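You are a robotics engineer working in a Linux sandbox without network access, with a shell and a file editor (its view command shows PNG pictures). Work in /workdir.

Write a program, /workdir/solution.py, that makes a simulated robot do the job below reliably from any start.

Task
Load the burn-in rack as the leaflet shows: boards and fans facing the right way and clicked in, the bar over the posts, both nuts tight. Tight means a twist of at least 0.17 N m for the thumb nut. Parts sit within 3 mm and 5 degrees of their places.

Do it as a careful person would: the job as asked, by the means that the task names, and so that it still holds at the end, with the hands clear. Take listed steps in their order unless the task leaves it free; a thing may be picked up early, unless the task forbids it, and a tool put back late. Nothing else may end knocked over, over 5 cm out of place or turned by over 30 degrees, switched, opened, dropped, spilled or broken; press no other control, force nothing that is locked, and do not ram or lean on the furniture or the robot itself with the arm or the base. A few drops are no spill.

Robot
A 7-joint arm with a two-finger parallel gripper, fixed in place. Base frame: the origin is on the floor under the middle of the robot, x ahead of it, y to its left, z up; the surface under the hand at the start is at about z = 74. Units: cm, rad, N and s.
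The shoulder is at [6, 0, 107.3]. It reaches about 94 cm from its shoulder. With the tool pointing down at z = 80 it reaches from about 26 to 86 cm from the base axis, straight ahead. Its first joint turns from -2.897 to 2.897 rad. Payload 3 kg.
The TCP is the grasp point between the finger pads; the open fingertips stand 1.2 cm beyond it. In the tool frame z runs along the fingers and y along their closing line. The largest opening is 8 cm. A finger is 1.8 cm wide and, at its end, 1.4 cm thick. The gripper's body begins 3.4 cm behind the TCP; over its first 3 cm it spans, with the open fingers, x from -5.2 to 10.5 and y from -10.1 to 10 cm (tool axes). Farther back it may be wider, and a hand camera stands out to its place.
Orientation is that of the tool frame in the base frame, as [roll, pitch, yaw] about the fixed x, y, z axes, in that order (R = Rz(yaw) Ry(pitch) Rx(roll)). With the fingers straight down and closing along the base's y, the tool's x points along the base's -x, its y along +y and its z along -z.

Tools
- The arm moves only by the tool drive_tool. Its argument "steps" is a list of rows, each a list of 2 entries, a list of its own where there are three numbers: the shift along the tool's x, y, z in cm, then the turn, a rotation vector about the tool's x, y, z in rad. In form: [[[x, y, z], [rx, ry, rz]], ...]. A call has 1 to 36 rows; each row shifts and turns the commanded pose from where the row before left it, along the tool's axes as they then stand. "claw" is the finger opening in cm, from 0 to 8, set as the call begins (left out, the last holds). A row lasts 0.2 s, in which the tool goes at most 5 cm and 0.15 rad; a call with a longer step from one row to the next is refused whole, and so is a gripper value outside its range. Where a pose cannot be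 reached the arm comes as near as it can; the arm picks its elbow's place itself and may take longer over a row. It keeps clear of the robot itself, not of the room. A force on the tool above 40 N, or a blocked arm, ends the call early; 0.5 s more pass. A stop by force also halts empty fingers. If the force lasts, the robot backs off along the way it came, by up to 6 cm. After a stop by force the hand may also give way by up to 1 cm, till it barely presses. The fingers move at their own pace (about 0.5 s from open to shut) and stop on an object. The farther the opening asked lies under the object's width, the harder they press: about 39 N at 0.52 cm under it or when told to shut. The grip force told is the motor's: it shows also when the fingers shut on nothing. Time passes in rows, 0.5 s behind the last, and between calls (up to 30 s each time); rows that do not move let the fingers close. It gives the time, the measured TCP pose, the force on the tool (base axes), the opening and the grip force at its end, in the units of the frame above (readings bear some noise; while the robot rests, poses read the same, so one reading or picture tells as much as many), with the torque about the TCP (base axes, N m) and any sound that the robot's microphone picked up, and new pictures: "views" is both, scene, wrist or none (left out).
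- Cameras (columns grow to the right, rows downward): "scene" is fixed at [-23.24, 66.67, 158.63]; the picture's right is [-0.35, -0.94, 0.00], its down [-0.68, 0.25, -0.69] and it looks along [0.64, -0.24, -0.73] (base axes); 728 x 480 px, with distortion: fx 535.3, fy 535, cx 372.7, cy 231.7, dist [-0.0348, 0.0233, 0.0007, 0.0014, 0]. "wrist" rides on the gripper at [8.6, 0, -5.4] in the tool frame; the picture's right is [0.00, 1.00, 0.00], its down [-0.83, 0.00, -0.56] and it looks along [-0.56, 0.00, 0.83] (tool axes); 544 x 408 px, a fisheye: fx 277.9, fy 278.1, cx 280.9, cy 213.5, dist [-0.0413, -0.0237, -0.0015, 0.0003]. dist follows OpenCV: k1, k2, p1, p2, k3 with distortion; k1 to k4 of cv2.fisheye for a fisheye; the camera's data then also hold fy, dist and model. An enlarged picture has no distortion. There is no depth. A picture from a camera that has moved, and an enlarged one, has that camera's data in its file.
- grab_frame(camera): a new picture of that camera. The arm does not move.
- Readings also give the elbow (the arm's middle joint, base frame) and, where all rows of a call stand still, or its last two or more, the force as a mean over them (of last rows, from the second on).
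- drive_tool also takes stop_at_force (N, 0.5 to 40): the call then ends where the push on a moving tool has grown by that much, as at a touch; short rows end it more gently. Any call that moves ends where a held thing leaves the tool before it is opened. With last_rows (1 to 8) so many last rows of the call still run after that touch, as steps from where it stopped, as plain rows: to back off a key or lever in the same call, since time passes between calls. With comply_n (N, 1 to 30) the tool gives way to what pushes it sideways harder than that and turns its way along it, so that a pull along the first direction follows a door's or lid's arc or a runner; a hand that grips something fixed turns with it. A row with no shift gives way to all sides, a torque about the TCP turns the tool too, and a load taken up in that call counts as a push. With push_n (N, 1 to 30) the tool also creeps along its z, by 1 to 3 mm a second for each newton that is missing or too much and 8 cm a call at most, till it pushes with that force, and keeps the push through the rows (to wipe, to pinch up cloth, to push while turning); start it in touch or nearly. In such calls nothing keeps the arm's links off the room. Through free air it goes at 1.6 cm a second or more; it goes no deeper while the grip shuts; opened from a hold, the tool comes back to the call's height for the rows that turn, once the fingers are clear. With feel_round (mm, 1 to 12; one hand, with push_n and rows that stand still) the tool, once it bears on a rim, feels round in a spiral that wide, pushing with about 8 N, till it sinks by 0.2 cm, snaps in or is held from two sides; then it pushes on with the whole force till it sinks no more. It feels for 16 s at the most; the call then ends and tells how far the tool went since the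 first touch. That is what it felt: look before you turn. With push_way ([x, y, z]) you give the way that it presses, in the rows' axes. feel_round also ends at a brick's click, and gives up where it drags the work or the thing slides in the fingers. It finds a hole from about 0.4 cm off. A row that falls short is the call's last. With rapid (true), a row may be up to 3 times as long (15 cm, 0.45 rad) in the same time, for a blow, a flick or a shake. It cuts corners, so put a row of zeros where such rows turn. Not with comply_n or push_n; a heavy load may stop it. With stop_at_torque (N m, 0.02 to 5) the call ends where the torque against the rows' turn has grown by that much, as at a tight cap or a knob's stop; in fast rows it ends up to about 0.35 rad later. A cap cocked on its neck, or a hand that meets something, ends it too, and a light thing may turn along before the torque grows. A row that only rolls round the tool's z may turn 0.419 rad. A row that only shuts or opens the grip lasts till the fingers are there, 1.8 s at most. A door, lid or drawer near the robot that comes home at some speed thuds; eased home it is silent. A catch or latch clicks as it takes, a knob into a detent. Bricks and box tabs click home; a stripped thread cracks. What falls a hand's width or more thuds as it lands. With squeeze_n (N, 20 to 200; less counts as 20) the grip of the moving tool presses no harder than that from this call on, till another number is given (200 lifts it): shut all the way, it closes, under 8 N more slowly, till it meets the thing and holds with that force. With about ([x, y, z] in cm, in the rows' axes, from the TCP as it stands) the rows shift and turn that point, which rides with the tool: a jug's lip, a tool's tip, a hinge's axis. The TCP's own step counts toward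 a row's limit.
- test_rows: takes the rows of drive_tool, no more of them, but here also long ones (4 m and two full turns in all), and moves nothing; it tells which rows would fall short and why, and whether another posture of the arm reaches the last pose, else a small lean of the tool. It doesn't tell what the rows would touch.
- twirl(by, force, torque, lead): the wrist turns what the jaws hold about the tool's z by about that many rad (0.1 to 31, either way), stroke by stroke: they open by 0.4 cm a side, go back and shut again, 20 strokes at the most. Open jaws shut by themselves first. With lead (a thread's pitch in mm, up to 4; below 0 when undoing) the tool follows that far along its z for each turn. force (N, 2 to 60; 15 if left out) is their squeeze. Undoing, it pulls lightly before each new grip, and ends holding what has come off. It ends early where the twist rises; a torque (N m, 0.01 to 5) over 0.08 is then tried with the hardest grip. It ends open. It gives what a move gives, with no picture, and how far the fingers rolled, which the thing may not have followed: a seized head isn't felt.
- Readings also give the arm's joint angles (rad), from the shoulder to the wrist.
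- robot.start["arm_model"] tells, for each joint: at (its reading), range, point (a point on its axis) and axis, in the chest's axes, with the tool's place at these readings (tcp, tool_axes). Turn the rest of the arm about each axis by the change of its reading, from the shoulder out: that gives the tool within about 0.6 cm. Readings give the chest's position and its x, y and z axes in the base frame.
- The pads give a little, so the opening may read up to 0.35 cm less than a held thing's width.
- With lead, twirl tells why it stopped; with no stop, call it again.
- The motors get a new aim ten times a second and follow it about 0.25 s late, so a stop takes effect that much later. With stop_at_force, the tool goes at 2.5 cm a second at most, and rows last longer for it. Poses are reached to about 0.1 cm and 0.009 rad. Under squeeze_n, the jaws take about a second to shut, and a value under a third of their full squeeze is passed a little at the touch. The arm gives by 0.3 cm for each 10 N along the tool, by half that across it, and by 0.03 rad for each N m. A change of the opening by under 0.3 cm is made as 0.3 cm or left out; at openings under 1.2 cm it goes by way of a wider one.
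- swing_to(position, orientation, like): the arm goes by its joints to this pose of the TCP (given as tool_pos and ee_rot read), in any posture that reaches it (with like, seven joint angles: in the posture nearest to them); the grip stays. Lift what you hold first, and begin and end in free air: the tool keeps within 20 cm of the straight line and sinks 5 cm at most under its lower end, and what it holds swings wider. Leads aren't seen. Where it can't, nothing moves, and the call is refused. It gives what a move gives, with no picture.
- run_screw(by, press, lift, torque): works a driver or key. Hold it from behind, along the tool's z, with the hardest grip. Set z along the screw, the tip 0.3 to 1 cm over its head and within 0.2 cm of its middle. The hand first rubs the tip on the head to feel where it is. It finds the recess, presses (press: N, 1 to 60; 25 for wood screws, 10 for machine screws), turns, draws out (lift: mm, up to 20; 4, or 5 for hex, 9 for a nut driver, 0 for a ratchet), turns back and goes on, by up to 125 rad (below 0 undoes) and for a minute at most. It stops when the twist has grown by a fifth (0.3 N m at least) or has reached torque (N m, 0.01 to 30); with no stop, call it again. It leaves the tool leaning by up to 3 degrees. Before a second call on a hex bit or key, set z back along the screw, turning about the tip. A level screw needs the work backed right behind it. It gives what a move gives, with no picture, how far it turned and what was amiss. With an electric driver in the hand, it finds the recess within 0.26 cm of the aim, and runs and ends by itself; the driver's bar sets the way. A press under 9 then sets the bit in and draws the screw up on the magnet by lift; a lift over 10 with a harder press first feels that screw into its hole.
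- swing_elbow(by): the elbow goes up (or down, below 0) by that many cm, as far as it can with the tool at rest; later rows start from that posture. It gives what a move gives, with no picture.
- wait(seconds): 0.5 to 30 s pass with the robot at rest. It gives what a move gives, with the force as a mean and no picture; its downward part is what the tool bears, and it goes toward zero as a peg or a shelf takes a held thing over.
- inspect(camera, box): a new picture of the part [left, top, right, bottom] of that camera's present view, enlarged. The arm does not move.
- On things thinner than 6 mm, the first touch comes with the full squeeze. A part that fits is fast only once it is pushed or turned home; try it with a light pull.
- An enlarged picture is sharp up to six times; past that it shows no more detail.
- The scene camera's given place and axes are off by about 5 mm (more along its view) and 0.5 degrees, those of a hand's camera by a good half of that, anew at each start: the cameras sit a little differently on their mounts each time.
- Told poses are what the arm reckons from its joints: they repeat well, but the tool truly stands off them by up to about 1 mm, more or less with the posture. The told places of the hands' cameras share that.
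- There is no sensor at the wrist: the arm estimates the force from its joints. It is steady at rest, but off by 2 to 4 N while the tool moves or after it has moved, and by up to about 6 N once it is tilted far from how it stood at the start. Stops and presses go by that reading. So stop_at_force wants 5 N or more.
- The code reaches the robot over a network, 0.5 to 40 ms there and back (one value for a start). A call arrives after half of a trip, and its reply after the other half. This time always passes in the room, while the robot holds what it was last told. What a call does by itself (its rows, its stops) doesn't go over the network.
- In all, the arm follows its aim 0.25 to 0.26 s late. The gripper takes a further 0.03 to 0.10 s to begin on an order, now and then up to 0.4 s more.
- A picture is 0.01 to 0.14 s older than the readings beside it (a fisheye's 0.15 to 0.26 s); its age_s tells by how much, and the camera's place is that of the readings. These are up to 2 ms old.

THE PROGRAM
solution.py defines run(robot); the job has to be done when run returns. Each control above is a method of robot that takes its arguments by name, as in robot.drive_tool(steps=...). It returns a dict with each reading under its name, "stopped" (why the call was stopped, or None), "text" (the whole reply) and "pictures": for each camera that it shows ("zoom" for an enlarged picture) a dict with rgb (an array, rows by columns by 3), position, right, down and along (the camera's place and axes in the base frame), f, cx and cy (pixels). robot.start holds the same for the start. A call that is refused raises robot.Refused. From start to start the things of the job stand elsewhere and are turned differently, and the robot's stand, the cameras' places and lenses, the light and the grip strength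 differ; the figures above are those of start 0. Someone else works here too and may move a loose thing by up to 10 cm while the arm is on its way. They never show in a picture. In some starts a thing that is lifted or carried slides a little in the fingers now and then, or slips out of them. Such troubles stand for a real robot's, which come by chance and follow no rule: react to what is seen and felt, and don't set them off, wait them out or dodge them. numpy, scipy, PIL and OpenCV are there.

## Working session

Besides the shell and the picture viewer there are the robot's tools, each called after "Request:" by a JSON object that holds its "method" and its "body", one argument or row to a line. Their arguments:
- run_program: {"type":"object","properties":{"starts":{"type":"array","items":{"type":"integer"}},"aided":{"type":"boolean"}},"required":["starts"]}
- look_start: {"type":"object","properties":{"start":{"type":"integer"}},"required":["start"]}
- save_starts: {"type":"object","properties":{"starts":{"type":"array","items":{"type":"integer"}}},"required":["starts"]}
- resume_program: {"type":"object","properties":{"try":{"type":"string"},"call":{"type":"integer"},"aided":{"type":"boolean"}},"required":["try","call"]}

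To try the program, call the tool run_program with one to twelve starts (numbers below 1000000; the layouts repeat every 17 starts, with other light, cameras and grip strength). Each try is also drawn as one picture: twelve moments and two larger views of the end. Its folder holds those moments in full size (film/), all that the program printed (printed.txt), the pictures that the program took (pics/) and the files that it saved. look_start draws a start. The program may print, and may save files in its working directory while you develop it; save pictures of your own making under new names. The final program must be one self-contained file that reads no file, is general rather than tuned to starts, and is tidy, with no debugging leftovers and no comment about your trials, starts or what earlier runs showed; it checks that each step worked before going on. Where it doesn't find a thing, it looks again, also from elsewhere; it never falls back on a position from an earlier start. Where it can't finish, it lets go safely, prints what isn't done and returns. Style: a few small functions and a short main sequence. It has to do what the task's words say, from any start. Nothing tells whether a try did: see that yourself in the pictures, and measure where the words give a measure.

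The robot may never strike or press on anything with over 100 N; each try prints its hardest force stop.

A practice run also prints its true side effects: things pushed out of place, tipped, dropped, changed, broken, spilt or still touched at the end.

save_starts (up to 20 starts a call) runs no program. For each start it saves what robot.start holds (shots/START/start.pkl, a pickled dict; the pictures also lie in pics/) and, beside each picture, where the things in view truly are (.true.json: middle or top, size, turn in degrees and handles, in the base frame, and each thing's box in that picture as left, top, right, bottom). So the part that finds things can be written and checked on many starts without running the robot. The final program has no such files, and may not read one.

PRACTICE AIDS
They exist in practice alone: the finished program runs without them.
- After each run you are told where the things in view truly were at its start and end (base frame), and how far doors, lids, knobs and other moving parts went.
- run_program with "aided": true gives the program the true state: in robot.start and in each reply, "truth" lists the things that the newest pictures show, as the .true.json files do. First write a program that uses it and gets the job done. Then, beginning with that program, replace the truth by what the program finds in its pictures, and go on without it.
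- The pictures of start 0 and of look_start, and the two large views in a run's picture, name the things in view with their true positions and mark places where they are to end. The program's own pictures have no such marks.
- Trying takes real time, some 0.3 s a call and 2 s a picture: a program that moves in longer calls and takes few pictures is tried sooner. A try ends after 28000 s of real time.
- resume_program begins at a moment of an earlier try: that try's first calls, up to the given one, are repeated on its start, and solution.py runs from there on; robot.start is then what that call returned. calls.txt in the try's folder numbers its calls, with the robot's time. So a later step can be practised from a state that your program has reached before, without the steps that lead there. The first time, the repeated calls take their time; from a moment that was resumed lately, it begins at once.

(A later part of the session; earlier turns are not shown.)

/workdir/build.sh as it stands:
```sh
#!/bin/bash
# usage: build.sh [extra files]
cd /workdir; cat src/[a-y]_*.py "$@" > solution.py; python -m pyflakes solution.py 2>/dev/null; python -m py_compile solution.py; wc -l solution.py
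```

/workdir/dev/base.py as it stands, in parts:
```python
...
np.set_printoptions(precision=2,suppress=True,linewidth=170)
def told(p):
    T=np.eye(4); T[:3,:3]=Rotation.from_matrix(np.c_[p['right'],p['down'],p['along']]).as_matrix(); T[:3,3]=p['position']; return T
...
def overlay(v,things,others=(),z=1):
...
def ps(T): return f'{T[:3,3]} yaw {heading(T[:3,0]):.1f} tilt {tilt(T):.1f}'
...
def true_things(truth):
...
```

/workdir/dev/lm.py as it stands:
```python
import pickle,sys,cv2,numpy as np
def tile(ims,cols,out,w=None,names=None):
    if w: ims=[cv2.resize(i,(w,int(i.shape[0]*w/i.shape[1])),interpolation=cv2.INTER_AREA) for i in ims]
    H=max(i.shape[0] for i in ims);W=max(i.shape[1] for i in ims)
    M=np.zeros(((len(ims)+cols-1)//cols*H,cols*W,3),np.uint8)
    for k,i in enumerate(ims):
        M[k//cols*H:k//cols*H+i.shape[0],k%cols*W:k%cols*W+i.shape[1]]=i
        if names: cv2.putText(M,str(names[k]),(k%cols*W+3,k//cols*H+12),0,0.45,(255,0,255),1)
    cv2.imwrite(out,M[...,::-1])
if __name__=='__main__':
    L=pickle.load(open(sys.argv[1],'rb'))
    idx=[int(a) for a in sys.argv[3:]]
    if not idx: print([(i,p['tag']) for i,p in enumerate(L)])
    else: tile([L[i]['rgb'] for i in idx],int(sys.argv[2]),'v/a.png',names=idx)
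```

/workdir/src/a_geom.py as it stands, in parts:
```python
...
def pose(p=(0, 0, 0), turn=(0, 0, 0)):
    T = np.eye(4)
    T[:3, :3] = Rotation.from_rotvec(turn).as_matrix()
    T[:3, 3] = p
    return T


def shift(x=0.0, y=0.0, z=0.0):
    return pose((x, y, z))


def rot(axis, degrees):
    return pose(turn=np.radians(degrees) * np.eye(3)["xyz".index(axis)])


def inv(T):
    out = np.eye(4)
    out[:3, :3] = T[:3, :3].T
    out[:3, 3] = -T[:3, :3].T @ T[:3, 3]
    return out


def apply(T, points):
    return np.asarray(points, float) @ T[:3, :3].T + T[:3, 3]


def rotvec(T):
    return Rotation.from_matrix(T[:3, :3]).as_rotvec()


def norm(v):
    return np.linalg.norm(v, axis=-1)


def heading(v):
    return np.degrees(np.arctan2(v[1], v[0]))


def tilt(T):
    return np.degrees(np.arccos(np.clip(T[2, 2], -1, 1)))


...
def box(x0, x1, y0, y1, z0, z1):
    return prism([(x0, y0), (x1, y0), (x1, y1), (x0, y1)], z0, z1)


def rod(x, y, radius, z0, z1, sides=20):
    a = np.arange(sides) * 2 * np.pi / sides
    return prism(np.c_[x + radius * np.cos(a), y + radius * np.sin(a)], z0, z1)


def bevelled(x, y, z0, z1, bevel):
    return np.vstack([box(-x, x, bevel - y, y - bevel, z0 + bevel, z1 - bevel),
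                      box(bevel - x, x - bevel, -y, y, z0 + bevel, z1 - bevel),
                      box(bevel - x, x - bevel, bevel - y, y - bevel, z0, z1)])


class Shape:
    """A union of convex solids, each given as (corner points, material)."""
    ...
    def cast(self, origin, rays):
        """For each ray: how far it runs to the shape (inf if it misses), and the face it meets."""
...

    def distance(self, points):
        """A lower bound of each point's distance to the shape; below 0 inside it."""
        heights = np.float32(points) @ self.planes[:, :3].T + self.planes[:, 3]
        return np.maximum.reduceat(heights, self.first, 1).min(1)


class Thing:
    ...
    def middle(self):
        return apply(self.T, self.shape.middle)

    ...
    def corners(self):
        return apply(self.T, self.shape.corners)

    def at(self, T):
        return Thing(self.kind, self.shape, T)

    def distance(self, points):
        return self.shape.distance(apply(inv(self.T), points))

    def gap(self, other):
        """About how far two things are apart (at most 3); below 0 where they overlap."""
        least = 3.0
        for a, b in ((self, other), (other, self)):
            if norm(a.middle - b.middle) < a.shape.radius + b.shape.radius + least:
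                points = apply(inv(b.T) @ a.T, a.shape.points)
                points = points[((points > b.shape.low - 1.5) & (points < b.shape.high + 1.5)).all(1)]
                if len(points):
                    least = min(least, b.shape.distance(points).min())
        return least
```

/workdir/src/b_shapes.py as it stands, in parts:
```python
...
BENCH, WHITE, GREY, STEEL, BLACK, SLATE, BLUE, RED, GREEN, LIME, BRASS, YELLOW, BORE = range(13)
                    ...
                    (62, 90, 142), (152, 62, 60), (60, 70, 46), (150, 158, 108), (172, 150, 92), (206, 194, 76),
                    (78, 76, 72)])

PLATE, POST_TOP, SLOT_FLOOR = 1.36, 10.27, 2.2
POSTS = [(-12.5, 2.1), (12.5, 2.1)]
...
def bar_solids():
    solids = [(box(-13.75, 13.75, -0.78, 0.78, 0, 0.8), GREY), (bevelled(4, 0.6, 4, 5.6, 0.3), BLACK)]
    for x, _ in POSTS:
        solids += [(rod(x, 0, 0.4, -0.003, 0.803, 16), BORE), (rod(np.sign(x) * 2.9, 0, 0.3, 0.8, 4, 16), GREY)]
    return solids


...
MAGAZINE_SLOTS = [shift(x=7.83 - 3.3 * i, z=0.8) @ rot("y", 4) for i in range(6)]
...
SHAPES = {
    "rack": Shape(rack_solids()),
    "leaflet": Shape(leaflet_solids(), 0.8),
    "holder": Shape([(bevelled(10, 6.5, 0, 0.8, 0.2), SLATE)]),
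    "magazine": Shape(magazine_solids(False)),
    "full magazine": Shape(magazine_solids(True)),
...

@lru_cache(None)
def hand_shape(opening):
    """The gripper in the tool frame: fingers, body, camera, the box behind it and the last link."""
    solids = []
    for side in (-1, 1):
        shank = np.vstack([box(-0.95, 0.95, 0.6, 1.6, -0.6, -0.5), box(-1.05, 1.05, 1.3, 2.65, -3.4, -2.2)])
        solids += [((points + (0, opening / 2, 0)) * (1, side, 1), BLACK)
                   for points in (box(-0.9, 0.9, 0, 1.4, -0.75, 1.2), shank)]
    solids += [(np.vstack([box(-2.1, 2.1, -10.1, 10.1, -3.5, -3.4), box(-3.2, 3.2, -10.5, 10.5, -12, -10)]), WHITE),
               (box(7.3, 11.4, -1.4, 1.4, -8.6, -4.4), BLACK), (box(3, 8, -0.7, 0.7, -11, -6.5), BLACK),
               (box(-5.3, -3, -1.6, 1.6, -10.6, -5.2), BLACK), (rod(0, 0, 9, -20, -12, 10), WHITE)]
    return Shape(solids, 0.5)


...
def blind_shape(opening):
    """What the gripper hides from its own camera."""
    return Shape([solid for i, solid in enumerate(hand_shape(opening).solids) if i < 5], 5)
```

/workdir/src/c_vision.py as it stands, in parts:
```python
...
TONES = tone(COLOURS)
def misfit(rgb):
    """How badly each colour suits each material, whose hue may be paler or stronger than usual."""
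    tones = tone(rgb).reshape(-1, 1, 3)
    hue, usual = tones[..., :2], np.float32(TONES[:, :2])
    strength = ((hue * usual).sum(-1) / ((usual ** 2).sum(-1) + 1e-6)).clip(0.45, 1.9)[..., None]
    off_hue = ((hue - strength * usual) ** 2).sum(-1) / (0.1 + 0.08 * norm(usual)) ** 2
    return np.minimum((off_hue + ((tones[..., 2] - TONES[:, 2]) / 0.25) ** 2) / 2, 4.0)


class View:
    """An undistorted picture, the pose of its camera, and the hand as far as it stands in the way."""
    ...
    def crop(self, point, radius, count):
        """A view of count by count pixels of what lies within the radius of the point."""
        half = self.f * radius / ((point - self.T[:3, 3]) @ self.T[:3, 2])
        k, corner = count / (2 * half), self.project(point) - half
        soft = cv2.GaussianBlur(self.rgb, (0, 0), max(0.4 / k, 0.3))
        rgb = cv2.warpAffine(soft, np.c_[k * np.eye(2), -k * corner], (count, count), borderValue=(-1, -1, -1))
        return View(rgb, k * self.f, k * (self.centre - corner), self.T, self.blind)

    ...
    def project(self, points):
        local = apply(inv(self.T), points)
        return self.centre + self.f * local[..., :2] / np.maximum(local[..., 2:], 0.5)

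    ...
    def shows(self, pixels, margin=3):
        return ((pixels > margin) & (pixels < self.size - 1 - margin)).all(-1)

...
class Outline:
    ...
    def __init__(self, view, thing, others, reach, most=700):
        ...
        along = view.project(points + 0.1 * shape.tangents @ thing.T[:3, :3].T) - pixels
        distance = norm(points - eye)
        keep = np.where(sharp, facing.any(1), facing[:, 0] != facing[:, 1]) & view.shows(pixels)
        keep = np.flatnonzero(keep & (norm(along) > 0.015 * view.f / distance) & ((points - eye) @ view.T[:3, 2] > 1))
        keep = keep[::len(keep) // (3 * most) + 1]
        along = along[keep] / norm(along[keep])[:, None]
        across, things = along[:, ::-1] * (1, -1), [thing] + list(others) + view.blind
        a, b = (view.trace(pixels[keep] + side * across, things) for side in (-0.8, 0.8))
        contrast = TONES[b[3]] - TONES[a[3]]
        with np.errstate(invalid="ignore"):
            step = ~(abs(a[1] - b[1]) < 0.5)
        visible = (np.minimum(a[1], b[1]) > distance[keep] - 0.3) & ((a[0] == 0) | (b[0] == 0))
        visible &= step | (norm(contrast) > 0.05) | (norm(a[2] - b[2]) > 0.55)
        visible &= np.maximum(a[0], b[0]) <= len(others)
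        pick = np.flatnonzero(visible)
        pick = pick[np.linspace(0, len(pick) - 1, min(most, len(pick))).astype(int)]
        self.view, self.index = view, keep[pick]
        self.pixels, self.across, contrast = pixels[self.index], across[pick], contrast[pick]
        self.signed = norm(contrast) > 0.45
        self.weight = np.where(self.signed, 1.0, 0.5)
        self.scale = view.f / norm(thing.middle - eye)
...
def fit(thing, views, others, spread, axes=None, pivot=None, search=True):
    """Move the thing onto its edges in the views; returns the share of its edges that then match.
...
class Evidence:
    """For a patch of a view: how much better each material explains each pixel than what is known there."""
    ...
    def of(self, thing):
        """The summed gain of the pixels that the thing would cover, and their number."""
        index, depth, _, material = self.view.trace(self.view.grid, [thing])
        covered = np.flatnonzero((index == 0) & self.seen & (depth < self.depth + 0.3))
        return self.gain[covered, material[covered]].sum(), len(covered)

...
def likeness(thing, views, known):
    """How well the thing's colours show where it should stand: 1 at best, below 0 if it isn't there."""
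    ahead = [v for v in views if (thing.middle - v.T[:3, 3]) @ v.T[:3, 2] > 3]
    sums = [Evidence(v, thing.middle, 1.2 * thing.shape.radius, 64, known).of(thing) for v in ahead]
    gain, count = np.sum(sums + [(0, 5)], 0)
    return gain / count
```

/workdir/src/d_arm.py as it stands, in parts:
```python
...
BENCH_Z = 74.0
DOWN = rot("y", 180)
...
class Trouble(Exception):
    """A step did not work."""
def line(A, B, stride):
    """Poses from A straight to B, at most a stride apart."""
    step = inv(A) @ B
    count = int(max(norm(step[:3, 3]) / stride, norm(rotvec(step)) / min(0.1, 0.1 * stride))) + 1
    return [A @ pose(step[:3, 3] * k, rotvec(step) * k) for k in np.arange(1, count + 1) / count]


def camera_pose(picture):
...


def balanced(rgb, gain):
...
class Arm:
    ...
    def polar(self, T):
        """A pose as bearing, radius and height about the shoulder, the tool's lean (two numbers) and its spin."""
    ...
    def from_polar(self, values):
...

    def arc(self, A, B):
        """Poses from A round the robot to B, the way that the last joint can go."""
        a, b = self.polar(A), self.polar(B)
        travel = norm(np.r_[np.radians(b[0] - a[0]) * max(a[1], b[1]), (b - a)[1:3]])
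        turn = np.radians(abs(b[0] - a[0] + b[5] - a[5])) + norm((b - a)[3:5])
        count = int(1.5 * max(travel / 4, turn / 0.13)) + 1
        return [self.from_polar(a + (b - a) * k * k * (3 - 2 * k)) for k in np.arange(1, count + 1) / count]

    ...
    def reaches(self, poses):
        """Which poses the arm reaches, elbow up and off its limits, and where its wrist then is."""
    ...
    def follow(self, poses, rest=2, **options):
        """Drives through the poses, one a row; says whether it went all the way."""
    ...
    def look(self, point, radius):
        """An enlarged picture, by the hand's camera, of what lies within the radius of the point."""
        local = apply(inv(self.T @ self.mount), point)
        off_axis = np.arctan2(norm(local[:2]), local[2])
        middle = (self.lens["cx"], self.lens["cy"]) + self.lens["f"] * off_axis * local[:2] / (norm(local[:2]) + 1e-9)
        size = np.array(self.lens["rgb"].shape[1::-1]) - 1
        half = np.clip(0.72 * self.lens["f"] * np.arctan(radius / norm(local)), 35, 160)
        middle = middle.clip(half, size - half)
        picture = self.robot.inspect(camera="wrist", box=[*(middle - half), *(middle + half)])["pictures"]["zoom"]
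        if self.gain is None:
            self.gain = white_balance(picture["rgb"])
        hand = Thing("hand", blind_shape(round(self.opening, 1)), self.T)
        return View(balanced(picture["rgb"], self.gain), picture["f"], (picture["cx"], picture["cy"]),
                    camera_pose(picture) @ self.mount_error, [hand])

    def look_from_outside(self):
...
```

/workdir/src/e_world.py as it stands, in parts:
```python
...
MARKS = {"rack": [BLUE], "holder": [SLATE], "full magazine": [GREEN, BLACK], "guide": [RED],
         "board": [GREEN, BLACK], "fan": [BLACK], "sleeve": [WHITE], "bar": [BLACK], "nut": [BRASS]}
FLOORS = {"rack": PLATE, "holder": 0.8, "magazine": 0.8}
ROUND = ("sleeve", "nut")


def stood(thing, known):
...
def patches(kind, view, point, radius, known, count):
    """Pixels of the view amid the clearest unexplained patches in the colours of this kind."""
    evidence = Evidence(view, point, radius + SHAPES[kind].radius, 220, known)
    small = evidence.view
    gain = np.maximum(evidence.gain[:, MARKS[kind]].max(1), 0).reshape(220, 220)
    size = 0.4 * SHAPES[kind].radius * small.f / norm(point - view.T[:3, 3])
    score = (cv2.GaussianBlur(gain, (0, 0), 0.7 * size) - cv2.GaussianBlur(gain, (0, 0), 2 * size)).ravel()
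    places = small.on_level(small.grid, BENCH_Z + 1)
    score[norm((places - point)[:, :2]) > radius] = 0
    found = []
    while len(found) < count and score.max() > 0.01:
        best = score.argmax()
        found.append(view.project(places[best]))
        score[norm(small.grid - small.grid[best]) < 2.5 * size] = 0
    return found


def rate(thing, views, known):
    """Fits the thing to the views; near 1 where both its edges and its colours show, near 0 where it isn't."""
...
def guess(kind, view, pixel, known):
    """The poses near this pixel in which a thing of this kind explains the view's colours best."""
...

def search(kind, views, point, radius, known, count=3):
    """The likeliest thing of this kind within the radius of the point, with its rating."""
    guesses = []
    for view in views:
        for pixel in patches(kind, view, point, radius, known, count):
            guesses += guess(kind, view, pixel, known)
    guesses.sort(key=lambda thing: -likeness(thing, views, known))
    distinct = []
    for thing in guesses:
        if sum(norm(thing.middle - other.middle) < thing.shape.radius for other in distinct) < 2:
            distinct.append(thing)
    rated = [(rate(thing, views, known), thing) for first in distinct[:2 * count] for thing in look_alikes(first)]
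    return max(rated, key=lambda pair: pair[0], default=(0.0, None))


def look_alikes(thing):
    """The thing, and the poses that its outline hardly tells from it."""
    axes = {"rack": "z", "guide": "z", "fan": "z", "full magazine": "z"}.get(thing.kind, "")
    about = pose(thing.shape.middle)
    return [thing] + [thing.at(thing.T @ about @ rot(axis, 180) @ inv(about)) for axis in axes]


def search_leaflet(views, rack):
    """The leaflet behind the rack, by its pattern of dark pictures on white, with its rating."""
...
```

```bash
cd /workdir && python - <<'E'
s=open('src/e_world.py').read()
a=s.index('def search('); b=s.index('def look_alikes')
s=s[:a]+'''def apart(things, limit):
    """The things in their order, but no more than the limit at any one place."""
    kept = []
    for thing in things:
        if sum(norm(thing.middle - other.middle) < 2 or thing.gap(other) < -0.05 for other in kept) < limit:
            kept.append(thing)
    return kept


def search(kind, zones, views, known, count=1):
    """Up to count things of this kind; each zone is a view, and the point and radius to search in it."""
    guesses = [thing for view, point, radius in zones for pixel in patches(kind, view, point, radius, known, count + 2)
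               for thing in guess(kind, view, pixel, known)]
    guesses.sort(key=lambda thing: -likeness(thing, views, known))
    ratings = {thing: rate(thing, views, known) for first in apart(guesses, 2)[:2 * count + 3]
               for thing in look_alikes(first)}
    trace("search", kind, sorted(np.round(list(ratings.values()), 2))[::-1])  #D
    return apart(sorted((thing for thing in ratings if ratings[thing] > SURE), key=lambda t: -ratings[t]), 1)[:count]


'''+s[b:]
s=s.replace('ROUND = ("sleeve", "nut")\n','ROUND = ("sleeve", "nut")\nSURE = 0.42\n')
s=s.replace('''    evidence = Evidence(view, point, radius + SHAPES[kind].radius, 220, known)''','''    evidence = Evidence(view, point, radius + 0.5 * SHAPES[kind].radius, 220, known)''')
s+='''

def in_sight(eye, thing, others):
    """The share of the thing that the others do not hide from the eye."""
    rays = apply(thing.T, thing.shape.points[::len(thing.shape.points) // 40]) - eye
    depths = [other.shape.cast(apply(inv(other.T), eye), rays @ other.T[:3, :3])[0] for other in others]
    return (np.min(depths + [np.full(len(rays), 1)], 0) > 0.98).mean()
'''
open('src/e_world.py','w').write(s)
s=open('src/c_vision.py').read()
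s=s.replace('''    ahead = [v for v in views if (thing.middle - v.T[:3, 3]) @ v.T[:3, 2] > 3]
    sums = [Evidence(v, thing.middle, 1.2 * thing.shape.radius, 64, known).of(thing) for v in ahead]''','''    sums = [Evidence(view, thing.middle, 1.2 * thing.shape.radius, 56, known).of(thing) for view in views
            if view.shows(view.project(thing.middle))]''')
open('src/c_vision.py','w').write(s)
s=open('src/a_geom.py').read()
s=s.replace('''        least = 3.0
        for a, b in ((self, other), (other, self)):
            if norm(a.middle - b.middle) < a.shape.radius + b.shape.radius + least:
                points = apply(inv(b.T) @ a.T, a.shape.points)
                points = points[((points > b.shape.low - 1.5) & (points < b.shape.high + 1.5)).all(1)]
                if len(points):
                    least = min(least, b.shape.distance(points).min())
        return least''','''        least, mine, its = 2.0, self.corners, other.corners
        if (mine.min(0) < its.max(0) + least).all() and (its.min(0) < mine.max(0) + least).all():
            for a, b in ((self, other), (other, self)):
                points = apply(inv(b.T) @ a.T, a.shape.points)
                points = points[((points > b.shape.low - least) & (points < b.shape.high + least)).all(1)]
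                if len(points):
                    least = min(least, b.shape.distance(points).min())
        return least''').replace("(at most 3)","(at most 2)")
s=s.replace('''    def distance(self, points):
        return self.shape.distance(apply(inv(self.T), points))

''','')
open('src/a_geom.py','w').write(s)
s=open('src/b_shapes.py').read()
s=s.replace('''rod(0, 0, 9, -20, -12, 10), WHITE)]''','''rod(0, 0, 6, -28, -12, 10), WHITE)]''').replace('''

@lru_cache(None)
def hand_shape''','''WRIST = Shape([(bevelled(7, 7, -7, 7, 3.5), WHITE)], 1)


@lru_cache(None)
def hand_shape''')
open('src/b_shapes.py','w').write(s)
E
cat > src/f_cell.py <<'E'


# ------------------------------------------------------------------ moving and looking among the things

def raised(T, height):
    return shift(z=height) @ T


class Cell:
    """The arm, the things known to be on the bench, and the part in the hand (in the tool frame)."""

    def __init__(self, robot):
        self.arm, self.things, self.load = Arm(robot), [], None
        self.rack, self.sightings = None, []
        self.headroom = 27.0

    def besides(self, *things):
        return [thing for thing in self.things if thing not in things]

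    def clearance(self, T, opening, obstacles, wrist=None, load=None):
        bodies = [Thing("hand", hand_shape(round(opening, 1)), T)]
        bodies += [Thing("wrist", WRIST, pose(wrist))] if wrist is not None else []
        bodies += [load.at(T @ load.T)] if load else []
        above = min(body.corners[:, 2].min() for body in bodies) - BENCH_Z - self.headroom
        return min([above] + [body.gap(thing) for body in bodies for thing in obstacles])

    def passable(self, poses, margin):
        within, wrists = self.arm.reaches(poses)
        return within.all() and all(self.clearance(T, self.arm.opening, self.things, wrist, self.load) > margin
                                    for T, wrist in zip(poses, wrists))

    def route(self, goal):
        """The lowest clear way to the goal: up, round the robot, and down."""
        arm, start = self.arm, self.arm.T
        tight = min([0.6] + [self.clearance(T, arm.opening, self.things, load=self.load) for T in (start, goal)]) - 0.15
        for rise in (0, 2, 4, 6, 8, 10, 13, 16, 20, 25, 30):
            level = min(start[2, 3], goal[2, 3]) + rise
            A, B = (raised(T, max(0, level - T[2, 3])) for T in (start, goal))
            up, down = line(start, A, 1.6), line(B, goal, 1.6)
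            if self.passable([A, B] + arm.arc(A, B, 2.2), 1.2) and self.passable(up + down, tight):
                return up + [A] + arm.arc(A, B, 4) + [B] + down
        return None

    def travel(self, goal):
        way = self.route(goal)
        if way is None:
            raise Trouble("there is no clear way for the hand")
        if not self.arm.follow(way, 3):
            raise Trouble(self.arm.stopped)

    def vantages(self, point, distance):
        """Reachable poses from which the camera sees the point at this distance."""
        poses = []
        for yaw, pitch in product(range(0, 360, 30), (0, 15, 30)):
            T = rot("z", yaw) @ DOWN @ rot("y", pitch)
            camera = T @ self.arm.mount @ rot("x", 6)
            poses.append(pose(point - camera[:3, 3] - distance * camera[:3, 2]) @ T)
        return [T for T, within in zip(poses, self.arm.reaches(poses)[0]) if within]

    def tour(self, thing, distance, count):
        """Brings the camera to count places, well apart, with a good sight of the thing; stops at each."""
        arm, point, used = self.arm, thing.middle, []
        options = []
        for T in self.vantages(point, distance) + self.vantages(point, distance + 9):
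            eye = (T @ arm.mount)[:3, 3]
            if self.clearance(T, arm.opening, self.things, load=self.load) > 1.3:
                merit = 2 * in_sight(eye, thing, self.besides(thing)) - norm(eye - point) / 15
                options.append((T, (eye - point) / norm(eye - point), merit))
        while options and len(used) < count:
            spin = arm.polar(arm.T)[5]
            options.sort(key=lambda o: o[2] - abs(arm.polar(o[0])[5] - spin) / 500
                         + 2 * min([0.55] + [norm(o[1] - side) for side in used]))
            T, side, _ = options.pop()
            way = self.route(T)
            if way:
                if not arm.follow(way, 3):
                    raise Trouble(arm.stopped)
                used.append(side)
                yield

    def watch(self, thing, distance, radius, count=2):
        return [self.arm.look(thing.middle, radius) for _ in self.tour(thing, distance, count)]

    def calibrate(self, views):
        """Finds where the rack stands and how the camera sits on the hand from all views of the rack so far."""
        arm, rack = self.arm, self.rack
        marks = np.vstack([box(-14.6, 14.6, -4.6, 8.4, PLATE, PLATE)[:4], [(*post, POST_TOP) for post in POSTS]])
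        for view in views:
            seen = rack.at(rack.T)
            share = fit(seen, [view], self.besides(rack), [1.2, 1.2, 0.3, 0.5, 0.5, 1.5])
            trace("calibrate", share, inv(rack.T) @ seen.T)  #D
            if share > 0.5:
                self.sightings.append((view.T @ inv(arm.mount_error), apply(inv(view.T) @ seen.T, marks)))
        if len(self.sightings) < 2:
            raise Trouble("the hand's camera does not see the rack")
        level = shift(*rack.T[:2, 3], BENCH_Z) @ rot("z", heading(rack.T[:3, 0]))

        def errors(x):
            found = [x / (0.35, 0.35, 0.35, 0.006, 0.006, 0.006, 5, 5, 0.03, 0.0005, 0.0005, 1)]
            for camera, seen in self.sightings:
                local = apply(inv(camera @ pose(x[:3], x[3:6])) @ level @ pose(x[6:9], x[9:]), marks)
                found.append((local * seen[:, 2:] / local[:, 2:] - seen)[:, :2].ravel() / 0.06)
            return np.concatenate(found)

        x = least_squares(errors, np.zeros(12), loss="soft_l1", f_scale=2).x
        arm.mount_error, rack.T = pose(x[:3], x[3:6]), level @ pose(x[6:9], x[9:])
        trace("calibrated", arm.mount_error, rack.T, 0.06 * errors(x)[12:].std())  #D

    def find_rack(self):
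        arm = self.arm
        for bearing in (None, -30, 70, 20):
            if bearing is not None:
                self.travel(arm.from_polar((bearing, 45, 8, 0, 0, 0)))
            views = [arm.look_from_outside()]
            views += [arm.look(apply(arm.T, (-15, 0, 40)), 60)] if bearing is not None else []
            for view in views:
                for rack in search("rack", [(view, np.array([35, 15, BENCH_Z]), 55)], [view], []):
                    return rack
        raise Trouble("the rack was not found")

    def survey(self):
        """Finds the rack, the leaflet, the holders and the parts, from above."""
        arm, self.rack = self.arm, self.find_rack()
        rack, wide, near = self.rack, [], []
        self.things = [rack]
        for _ in self.tour(rack, 42, 4):
            wide.append(arm.look(rack.middle, 55))
            near.append(arm.look(rack.middle, 19))
        self.calibrate(near)
        share, leaflet = search_leaflet(wide, rack)
        trace("leaflet", share, inv(rack.T) @ leaflet.T)  #D
        if share < 0.35:
            raise Trouble("the leaflet was not found")
        self.things.append(leaflet)
        self.headroom, zones, views = 13.0, [], []
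        for x, y in ((-26, 0), (2, -5), (30, 0)):
            place = rack.at(rack.T @ shift(x, y - 2, -4))
            views += self.watch(place, 40, 27)
            zones.append((max(views[-2:], key=lambda view: -view.T[2, 2]), place.middle, 23))
        for magazine in search("full magazine", zones, views, self.things):
            self.things.append(Thing("magazine", SHAPES["magazine"], magazine.T))
            self.things += [Thing("board", SHAPES["board"], magazine.T @ slot) for slot in MAGAZINE_SLOTS]
        for kind, count in (("holder", 1), ("guide", 2), ("bar", 1), ("fan", 2), ("nut", 2), ("sleeve", 2)):
            self.things += search(kind, zones, views, self.things, count)
        self.headroom = 0.0
        self.calibrate(self.watch(rack, 26, 17, 3))
        return views  #D
E
python - <<'E'
s=open('/workdir/src/d_arm.py').read()
s=s.replace("def arc(self, A, B):","def arc(self, A, B, stride):").replace("max(travel / 4, turn / 0.13)","max(travel / stride, turn / 0.13)")
s=s.replace('''        return View(balanced(picture["rgb"], self.gain), picture["f"], (picture["cx"], picture["cy"]),
                    camera_pose(picture) @ self.mount_error, [hand])''','''        view = View(balanced(picture["rgb"], self.gain), picture["f"], (picture["cx"], picture["cy"]),
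                    camera_pose(picture) @ self.mount_error, [hand])
        keep_view(view, self)  #D
        return view''')
open('/workdir/src/d_arm.py','w').write(s)
E
cat > dev/hook.py <<'E'


import pickle, time as _time
_T0 = _time.time(); _VIEWS = []; _STATE = {}
np.set_printoptions(precision=2, suppress=True, linewidth=200)
def _fmt(a):
    if isinstance(a, np.ndarray) and a.shape == (4, 4): return f"<{a[:3,3]} r{np.degrees(rotvec(a))}>"
    if isinstance(a, Thing): return f"{a.kind}<{a.middle} yaw {heading(a.T[:3,0]):.1f} tilt {tilt(a.T):.1f}>"
    if isinstance(a, (float, np.floating)): return f"{a:.2f}"
    if isinstance(a, list): return "[" + " ".join(map(_fmt, a)) + "]"
    return str(a)
def trace(*a):
    with open("log.txt", "a") as f: print(f"{_time.time()-_T0:.0f}s c{_STATE.get('n',0)} v{len(_VIEWS)}", *map(_fmt, a), file=f)
def keep_view(view, arm):
    cell = _STATE.get("cell")
    d = dict(jpg=cv2.imencode(".jpg", view.rgb, [1, 96])[1], f=view.f, centre=view.centre, T=view.T, tool=arm.T, opening=arm.opening,
             things=[(t.kind, t.T) for t in cell.things] if cell else [], load=(cell.load.kind, cell.load.T) if cell and cell.load else None)
    _VIEWS.append(0); view.n = len(_VIEWS) - 1
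    with open("views.pkl", "ab") as f: pickle.dump(d, f)
class _Spy:
    def __init__(s, r): s.r = r; s.start = r.start; s.Refused = r.Refused
    def __getattr__(s, n):
        def call(**k):
            _STATE["n"] = _STATE.get("n", 0) + 1
            o = getattr(s.r, n)(**k); s.last = o
            if "truth" in o: _STATE["truth"] = o["truth"]
            extra = [l for l in o["text"].split("\n") if l.split(":")[0] not in ("time_s","tool_pos","ee_rot","force","moment","opening","gripper_force","joint angles","elbow","chest position","chest axes","mean force")]
            if n not in ("inspect", "grab_frame") and (extra or o["stopped"]): trace("  *", n, {a: b for a, b in k.items() if a != "steps"}, o.get("time_s"), o.get("tool_pos"), o.get("force"), o.get("opening"), " | ".join(extra)[:330])
            return o
        return call
E
cat > dev/e8.py <<'E'
def run(robot):
    cell = _STATE["cell"] = Cell(_Spy(robot))
    cell.survey()
    for t in cell.things: trace("thing", t)
    pickle.dump(([(t.kind, t.T) for t in cell.things], cell.arm.mount_error, cell.arm.gain), open("state.pkl", "wb"))
E
sed -i 's#^def told(p):#def trace(*a): print(*a)\ndef told(p):#' dev/base.py
cat >> dev/base.py <<'E'
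def rundir(a): return sorted(glob.glob(f'/workdir/runs/*_start{a}'))[-1] if str(a).isdigit() else '/workdir/runs/'+a
def load_views(a):
    V=[]
    with open(rundir(a)+'/views.pkl','rb') as f:
        while True:
            try: d=pickle.load(f)
            except EOFError: break
            v=View(cv2.imdecode(d['jpg'],1),d['f'],d['centre'],d['T'],[Thing('hand',blind_shape(round(d['opening'],1)),d['tool'])])
            v.tool=d['tool']; v.things=[Thing(k,SHAPES[k],T) for k,T in d['things']]; v.load=d['load'] and Thing(d['load'][0],SHAPES[d['load'][0]],d['tool']@d['load'][1]); V.append(v)
    return V
def truth0(s):
    out={}
    for c in ('scene','wrist'):
        for t in true_things(json.load(open(f'/workdir/shots/{s%17}/pics/000_{c}.true.json'))): out[(t.kind,*t.middle.round(1))]=t
    return list(out.values())
E
./build.sh dev/hook.py dev/e8.py
```

```text
960 solution.py
```

Request:
{"method": "run_program", "body": {
  "starts": [15]
}}

```text
start 15: the program crashed; ended at 22 s after 13 calls; force stops 0; side effects: none; picture: runs/013_start15/film.png
truly, at the start (base frame, cm): card guide middle [52.3, 16.9, 76.1], turned 149.0 degrees; spacer sleeve middle [65.2, 33.5, 78.2], turned -55.0 degrees; card guide middle [55.1, 24.1, 76.1], turned -58.0 degrees; spacer sleeve middle [73.8, 21.2, 78.2], turned -55.0 degrees; hold-down bar middle [38.2, 42.1, 76.8], turned -38.0 degrees; burn-in board middle [20.4, 61.9, 79.4], turned -141.0 degrees; burn-in board middle [23.0, 64.0, 79.4], turned -141.0 degrees; burn-in board middle [25.6, 66.1, 79.4], turned -141.0 degrees; burn-in board middle [28.1, 68.1, 79.4], turned -141.0 degrees; burn-in board middle [30.7, 70.2, 79.4], turned -141.0 degrees; burn-in board middle [33.3, 72.3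, 79.4], turned -141.0 degrees; cooling fan middle [70.5, 42.3, 75.8], turned -134.0 degrees; thumb nut middle [60.4, 37.3, 75.0], turned -111.0 degrees; cooling fan middle [78.2, 27.6, 78.2], turned -55.0 degrees; thumb nut middle [71.0, 25.2, 75.5], turned -55.0 degrees; board holder middle [27.2, 67.4, 74.7], turned -51.0 degrees
truly, at the end (base frame, cm): card guide middle [52.3, 16.9, 76.1], turned 149.0 degrees; spacer sleeve middle [65.2, 33.5, 78.2], turned -55.0 degrees; card guide middle [55.1, 24.1, 76.1], turned -58.0 degrees; spacer sleeve middle [73.8, 21.2, 78.2], turned -55.0 degrees; hold-down bar middle [38.2, 42.1, 76.8], turned -38.0 degrees; burn-in board middle [20.4, 61.9, 79.4], turned -141.0 degrees; burn-in board middle [23.0, 64.0, 79.4], turned -141.0 degrees; burn-in board middle [25.6, 66.1, 79.4], turned -141.0 degrees; burn-in board middle [28.1, 68.1, 79.4], turned -141.0 degrees; burn-in board middle [30.7, 70.2, 79.4], turned -141.0 degrees; burn-in board middle [33.3, 72.3, 79.4], turned -141.0 degrees; cooling fan middle [70.5, 42.3, 75.8], turned -134.0 degrees; thumb nut middle [60.4, 37.3, 75.0], turned -111.0 degrees; cooling fan middle [78.2, 27.6, 78.2], turned -55.0 degrees; thumb nut middle [71.0, 25.2, 75.5], turned -55.0 degrees; leaflet middle [58.4, 76.5, 87.3], turned -58.0 degrees
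Traceback (most recent call last):
  File "solution.py", line 958, in run
    cell.survey()
    ~~~~~~~~~~~^^
  File "solution.py", line 911, in survey
    raise Trouble("the leaflet was not found")
<run_path>.Trouble: the leaflet was not found
```

```bash
cd /workdir && cat $(ls -d runs/*_start15 | tail -1)/log.txt
```

```text
3s c1 v0 search rack [0.71 0.71 0.50 0.49 0.39 0.38 0.37 0.37 0.07 0.06]
4s c2 v0   * drive_tool {} 5.40 [46.42 47.88 112.54] [0.00 1.30 1.50] 7.99 joints allow a turn about the tool's z of: [1.396, -4.538]
6s c5 v2   * drive_tool {} 11.90 [49.26 36.82 110.81] [-0.30 2.60 -0.30] 7.99 joints allow a turn about the tool's z of: [2.793, -2.618]
8s c8 v4   * drive_tool {} 17.70 [60.41 47.94 110.77] [-0.50 1.10 0.30] 7.99 joints allow a turn about the tool's z of: [4.712, -1.396]
10s c11 v6   * drive_tool {} 22.30 [54.70 57.74 110.72] [-0.10 1.70 -1.40] 7.99 joints allow a turn about the tool's z of: [5.411, -0.349]
11s c13 v8 calibrate 0.90 <[-1.31  0.7  -0.46] r[-0.26  0.68 -0.16]>
11s c13 v8 calibrate 0.86 <[-1.09  0.18 -0.57] r[-0.48  0.06 -0.12]>
11s c13 v8 calibrate 0.85 <[-0.49  0.36 -0.57] r[ 0.01 -0.29 -0.05]>
11s c13 v8 calibrate 0.83 <[-0.45  0.77 -0.51] r[ 0.3   0.12 -0.04]>
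11s c13 v8 calibrated <[-0.26  0.07 -0.5 ] r[-0.43 -0.17 -0.15]> <[47.61 47.59 73.99] r[ -0.01  -0.02 -44.98]> 0.03
13s c13 v8 leaflet 0.18 <[20.39 21.35 -0.03] r[ -0.02   0.03 -23.01]>
```

```bash
cd /workdir && sed -i 's/"chest axes","mean force")/"chest axes","mean force","joints allow a turn about the tool'"'"'s z of")/' dev/hook.py && cat > dev/sv.py <<'E'
exec(open('/workdir/dev/base.py').read())
# usage: sv.py run cols width i j k ...   (overlay with the things known at the next view)
V=load_views(sys.argv[1]); idx=[int(a) for a in sys.argv[4:]]
ims=[]
for i in idx:
    v=V[i]; w=V[min(i+1,len(V)-1)]
    T=list(w.things)+([v.load] if v.load else [])
    ims.append(overlay(v,[t for t in T if v.shows(v.project(t.corners),-20).any()]) if int(sys.argv[3])>0 else v.rgb)
tile(ims,int(sys.argv[2]),'v/a.png',w=abs(int(sys.argv[3])),names=idx)
E
python dev/sv.py 15 4 400 0 2 4 6 1 3 5 7
```

```text
(no output)
```

View /workdir/v/a.png

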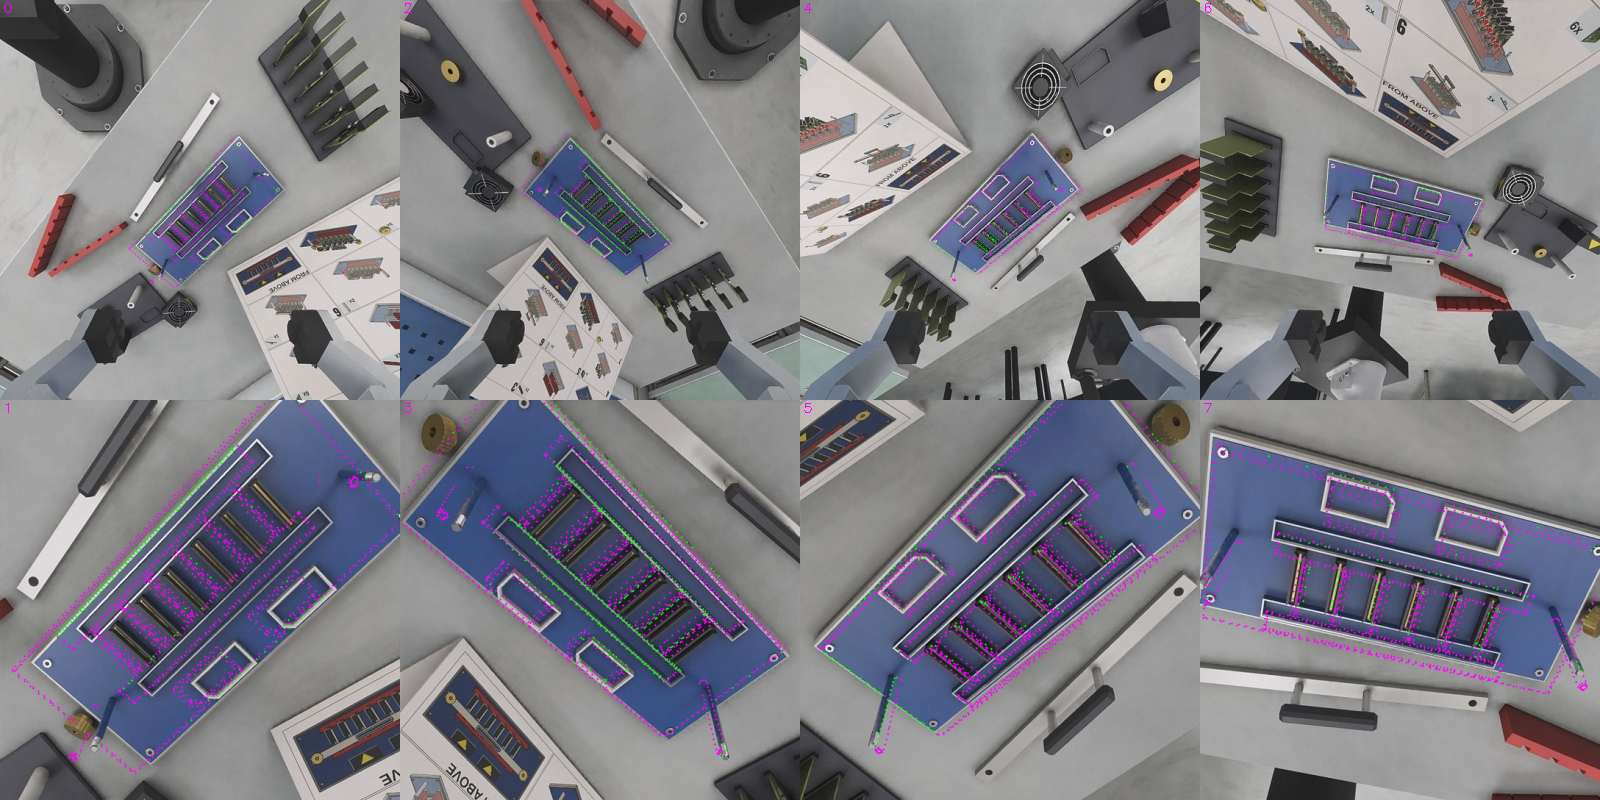

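```bash
cd /workdir && python - <<'E'
s=open('src/d_arm.py').read()
s=s.replace('half = np.clip(0.72 * self.lens["f"] * np.arctan(radius / norm(local)), 35, 160)','half = np.clip(self.lens["f"] * np.arctan(1.41 * radius / norm(local)) / 1.43, 35, 200)')
open('src/d_arm.py','w').write(s)
s=open('src/f_cell.py').read()
s=s.replace("arm.look(rack.middle, 55)","arm.look(rack.middle, 80)").replace("arm.look(apply(arm.T, (-15, 0, 40)), 60)","arm.look(apply(arm.T, (-15, 0, 40)), 80)")
open('src/f_cell.py','w').write(s)
E
./build.sh dev/hook.py dev/e8.py
cat > dev/cmp.py <<'E'
exec(open('/workdir/dev/base.py').read())
for a in sys.argv[1:]:
    try: things=pickle.load(open(rundir(a)+'/state.pkl','rb'))[0]
    except Exception as e: print(a,'none'); continue
    TT=truth0(int(a)); out=[]; n={}
    for k,T in things:
        t=Thing(k,SHAPES[k],T); C=[x for x in TT if x.kind==k]; n[k]=n.get(k,0)+1
        if not C: continue
        x=min(C,key=lambda x:norm(x.middle-t.middle)); d=norm(x.middle-t.middle)
        dy=0 if k in ROUND or x.tilt>5 else (heading(x.T[:3,0])-heading(T[:3,0])+180)%360-180
        if k in('bar','holder'): dy=(dy+90)%180-90
        if d>.3 or abs(dy)>2 or abs(tilt(T)-x.tilt)>3: out.append(f'{k} d{d:.1f} yaw{dy:.0f} tilt{tilt(T):.0f}/{x.tilt}')
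    miss={k:c-n.get(k,0) for k,c in dict(guide=2,board=6,fan=2,sleeve=2,bar=1,nut=2,holder=1,magazine=1).items() if n.get(k,0)!=c}
    print(a,out,miss)
E
```

```text
960 solution.py
```

Request:
{"method": "run_program", "body": {
  "starts": [15]
}}

```text
start 15: the program ran to its end; ended at 99 s after 31 calls; force stops 0; side effects: none; picture: runs/014_start15/film.png
truly, at the start (base frame, cm): card guide middle [52.3, 16.9, 76.1], turned 149.0 degrees; spacer sleeve middle [65.2, 33.5, 78.2], turned -55.0 degrees; card guide middle [55.1, 24.1, 76.1], turned -58.0 degrees; spacer sleeve middle [73.8, 21.2, 78.2], turned -55.0 degrees; hold-down bar middle [38.2, 42.1, 76.8], turned -38.0 degrees; burn-in board middle [20.4, 61.9, 79.4], turned -141.0 degrees; burn-in board middle [23.0, 64.0, 79.4], turned -141.0 degrees; burn-in board middle [25.6, 66.1, 79.4], turned -141.0 degrees; burn-in board middle [28.1, 68.1, 79.4], turned -141.0 degrees; burn-in board middle [30.7, 70.2, 79.4], turned -141.0 degrees; burn-in board middle [33.3, 72.3, 79.4], turned -141.0 degrees; cooling fan middle [70.5, 42.3, 75.8], turned -134.0 degrees; thumb nut middle [60.4, 37.3, 75.0], turned -111.0 degrees; cooling fan middle [78.2, 27.6, 78.2], turned -55.0 degrees; thumb nut middle [71.0, 25.2, 75.5], turned -55.0 degrees; board holder middle [27.2, 67.4, 74.7], turned -51.0 degrees
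truly, at the end (base frame, cm): card guide middle [52.3, 16.9, 76.1], turned 149.0 degrees; spacer sleeve middle [65.2, 33.5, 78.2], turned -55.0 degrees; card guide middle [55.1, 24.1, 76.1], turned -58.0 degrees; spacer sleeve middle [73.8, 21.2, 78.2], turned -55.0 degrees; hold-down bar middle [38.2, 42.1, 76.8], turned -38.0 degrees; burn-in board middle [20.4, 61.9, 79.4], turned -141.0 degrees; burn-in board middle [23.0, 64.0, 79.4], turned -141.0 degrees; burn-in board middle [25.6, 66.1, 79.4], turned -141.0 degrees; burn-in board middle [28.1, 68.1, 79.4], turned -141.0 degrees; burn-in board middle [30.7, 70.2, 79.4], turned -141.0 degrees; burn-in board middle [33.3, 72.3, 79.4], turned -141.0 degrees; cooling fan middle [70.5, 42.3, 75.8], turned -134.0 degrees; thumb nut middle [60.4, 37.3, 75.0], turned -111.0 degrees; cooling fan middle [78.2, 27.6, 78.2], turned -55.0 degrees; thumb nut middle [71.0, 25.2, 75.5], turned -55.0 degrees; leaflet middle [58.4, 76.5, 87.3], turned -58.0 degrees
```

```bash
cd /workdir && cat $(ls -d runs/*_start15 | tail -1)/log.txt | grep -v thing; python dev/cmp.py 15
```

```text
3s c1 v0 search rack [0.72 0.71 0.50 0.49 0.39 0.38 0.37 0.36 0.07 0.07]
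11s c13 v8 calibrate 0.84 <[-1.3   0.69 -0.48] r[-0.05  0.4  -0.19]>
11s c13 v8 calibrate 0.87 <[-1.09  0.18 -0.62] r[-0.38  0.05 -0.12]>
11s c13 v8 calibrate 0.90 <[-0.49  0.36 -0.61] r[-0.   -0.27 -0.06]>
11s c13 v8 calibrate 0.85 <[-0.46  0.79 -0.56] r[ 0.34  0.19 -0.08]>
11s c13 v8 calibrated <[-0.3   0.16 -0.53] r[-0.35 -0.12 -0.16]> <[47.61 47.59 73.99] r[ -0.01  -0.03 -44.96]> 0.04
14s c13 v8 leaflet 0.61 <[-13.01  28.3   -0.21] r[ -0.12   0.43 -14.82]>
32s c25 v14 search full magazine [0.82 0.82 0.39 0.39 0.23 0.22 0.15 0.15 0.07 0.05]
34s c25 v14 search holder [0.79 0.79 0.00 0.00 -0.05]
40s c25 v14 search guide [0.93 0.93 0.85 0.85 0.80 0.80 0.80 0.80 -0.34 -0.34 -0.34 -0.34]
47s c25 v14 search bar [0.17 0.15 0.11 -0.07 -0.08]
54s c25 v14 search fan [0.71 0.71 0.63 0.62 0.51 0.51 0.30 0.30 0.14 0.11 0.11 0.10 0.00 0.00]
60s c25 v14 search nut [0.56 0.56 0.55 0.54 -0.22 -0.24 -0.32]
65s c25 v14 search sleeve [0.67 0.67 0.57 0.23 0.23 0.00 0.00]
73s c31 v17 calibrate 0.92 <[-0.07 -0.04 -0.03] r[-0.02 -0.15  0.01]>
74s c31 v17 calibrate 0.87 <[-0.06  0.01  0.  ] r[ 0.09 -0.23  0.04]>
74s c31 v17 calibrate 0.88 <[-0.07  0.06  0.  ] r[-0.08 -0.22 -0.  ]>
74s c31 v17 calibrated <[-0.15  0.06 -0.54] r[-0.46 -0.31 -0.08]> <[47.61 47.6  73.97] r[ -0.01  -0.02 -45.1 ]> 0.03
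15 ['fan d0.5 yaw0 tilt90/98', 'nut d0.5 yaw0 tilt90/0', 'nut d0.3 yaw0 tilt90/47'] {'bar': 1}
```

```bash
cd /workdir && python - <<'E'
exec(open('dev/base.py').read())
V=load_views('15'); st=pickle.load(open(rundir(15)+'/state.pkl','rb'))[0]; T=[Thing(k,SHAPES[k],t) for k,t in st]
ims=[]
for n in [t for t in T if t.kind=='nut']:
    for v in V[1:]:
        if v.shows(v.project(n.middle),10) and v.f/norm(v.T[:3,3]-n.middle)>9: ims.append(v.crop(n.middle,2.4,200).rgb)
L=pickle.load(open('runs/008_start2/log.pkl','rb'))
ims+=[cv2.resize(L[i]['rgb'],(200,200),interpolation=cv2.INTER_AREA) for i in (3,7,11,15)]
L=pickle.load(open('runs/007_start2/log.pkl','rb')); print([p['tag'] for p in L])
tile(ims,8,'v/a.png')
E
```

```text
['guide0', 'guidew', 'guides', 'guides', 'fan0', 'fanw', 'fans', 'fans', 'sleeve0', 'sleevew', 'sleeves', 'sleeves', 'nut0', 'nutw', 'nuts', 'nuts', 'bar0', 'barw', 'bars', 'bars', 'board0', 'boardw', 'boards', 'boards']
```

View /workdir/v/a.png

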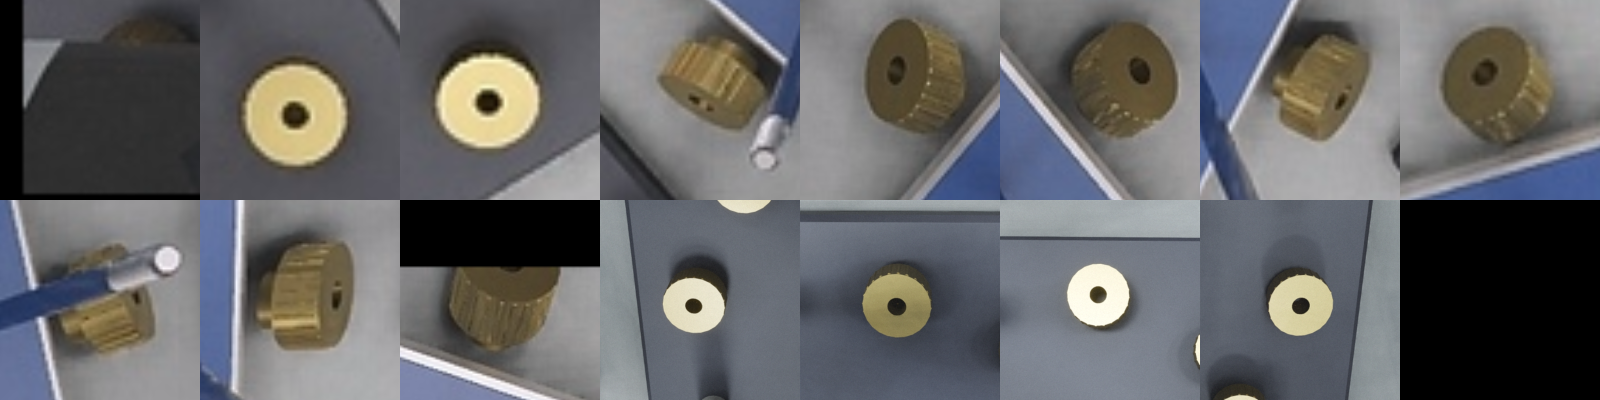

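```bash
cd /workdir && python - <<'E'
s=open('src/b_shapes.py').read()
s=s.replace('''(78, 76, 72)])
''','''(78, 76, 72)])
GLOSS = np.array([0, 0, 0.1, 0.2, 0.05, 0, 0, 0, 0, 0, 0.2, 0, 0], np.float32)
''').replace("(bevelled(4, 0.6, 4, 5.6, 0.3), BLACK)","(bevelled(4, 0.6, 4, 5.6, 0.3), SLATE)")
open('src/b_shapes.py','w').write(s)
s=open('src/c_vision.py').read()
s=s.replace("((tones[..., 2] - TONES[:, 2]) / 0.25) ** 2","((tones[..., 2] - TONES[:, 2]) / (0.25 + GLOSS)) ** 2")
s=s.replace('''        contrast = TONES[b[3]] - TONES[a[3]]
''','''        contrast, doubt = TONES[b[3]] - TONES[a[3]], 2 * (GLOSS[a[3]] + GLOSS[b[3]])
        contrast[:, 2] -= contrast[:, 2].clip(-doubt, doubt)
''').replace("(norm(contrast) > 0.05) |","(a[3] != b[3]) |")
open('src/c_vision.py','w').write(s)
s=open('src/e_world.py').read()
s=s.replace('"bar": [BLACK]','"bar": [BLACK, SLATE]')
open('src/e_world.py','w').write(s)
E
python - <<'E'
exec(open('dev/base.py').read())
V=load_views('15'); st=pickle.load(open(rundir(15)+'/state.pkl','rb'))[0]; T=[Thing(k,SHAPES[k],t) for k,t in st]
n=[t for t in T if t.kind=='nut'][1]; oth=[t for t in T if t is not n]
W=[v for v in V[8:] if v.shows(v.project(n.middle),10)]
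def nut(rc,hc,r=1.21,h=1.5): return Shape([(rod(0, 0, r, hc, h, 32), BRASS), (rod(0, 0, rc, 0, hc), BRASS),(rod(0, 0, 0.3, -0.003, h+.003), BORE)], 0.12)
best=[]
for yaw in range(0,360,30):
    t=Thing('nut',nut(.6,.55),pose((60.4,37.3,75.0))@rot('z',yaw)@rot('x',47)@shift(z=-.75)); best.append((fit(t,W,oth,[.2,.2,.1,8,8,8]),t))
sh,b=max(best,key=lambda x:x[0]); print(sh,ps(b.T),b.middle)
for rc in (.5,.55,.6,.65,.7):
    print(rc,[round(fit(Thing('nut',nut(rc,hc),b.T.copy()),W,oth,[.05,.05,.05,2,2,2],search=False),2) for hc in (.4,.5,.6,.7)])
ims=[overlay(v.crop(b.middle,2.2,int(4.4*v.f/norm(v.T[:3,3]-b.middle))),[b],oth,z=5) for v in W]
tile([cv2.resize(i,(330,330)) for i in ims],5,'v/a.png')
bar=[t for t in truth0(15) if t.kind=='bar'][0]; print('bar',rate(bar,V[8:14],T),likeness(bar,V[8:14],T))
E
```

```text
0.7756939234808702 [59.98 37.69 74.46] yaw 57.3 tilt 46.9 [60.43 37.37 74.97]
0.5 [np.float64(0.73), np.float64(0.77), np.float64(0.74), np.float64(0.67)]
0.55 [np.float64(0.73), np.float64(0.78), np.float64(0.74), np.float64(0.68)]
0.6 [np.float64(0.72), np.float64(0.77), np.float64(0.73), np.float64(0.67)]
0.65 [np.float64(0.73), np.float64(0.78), np.float64(0.74), np.float64(0.69)]
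0.7 [np.float64(0.72), np.float64(0.78), np.float64(0.73), np.float64(0.69)]
bar 0.5377401090203716 0.1843373608978861
```

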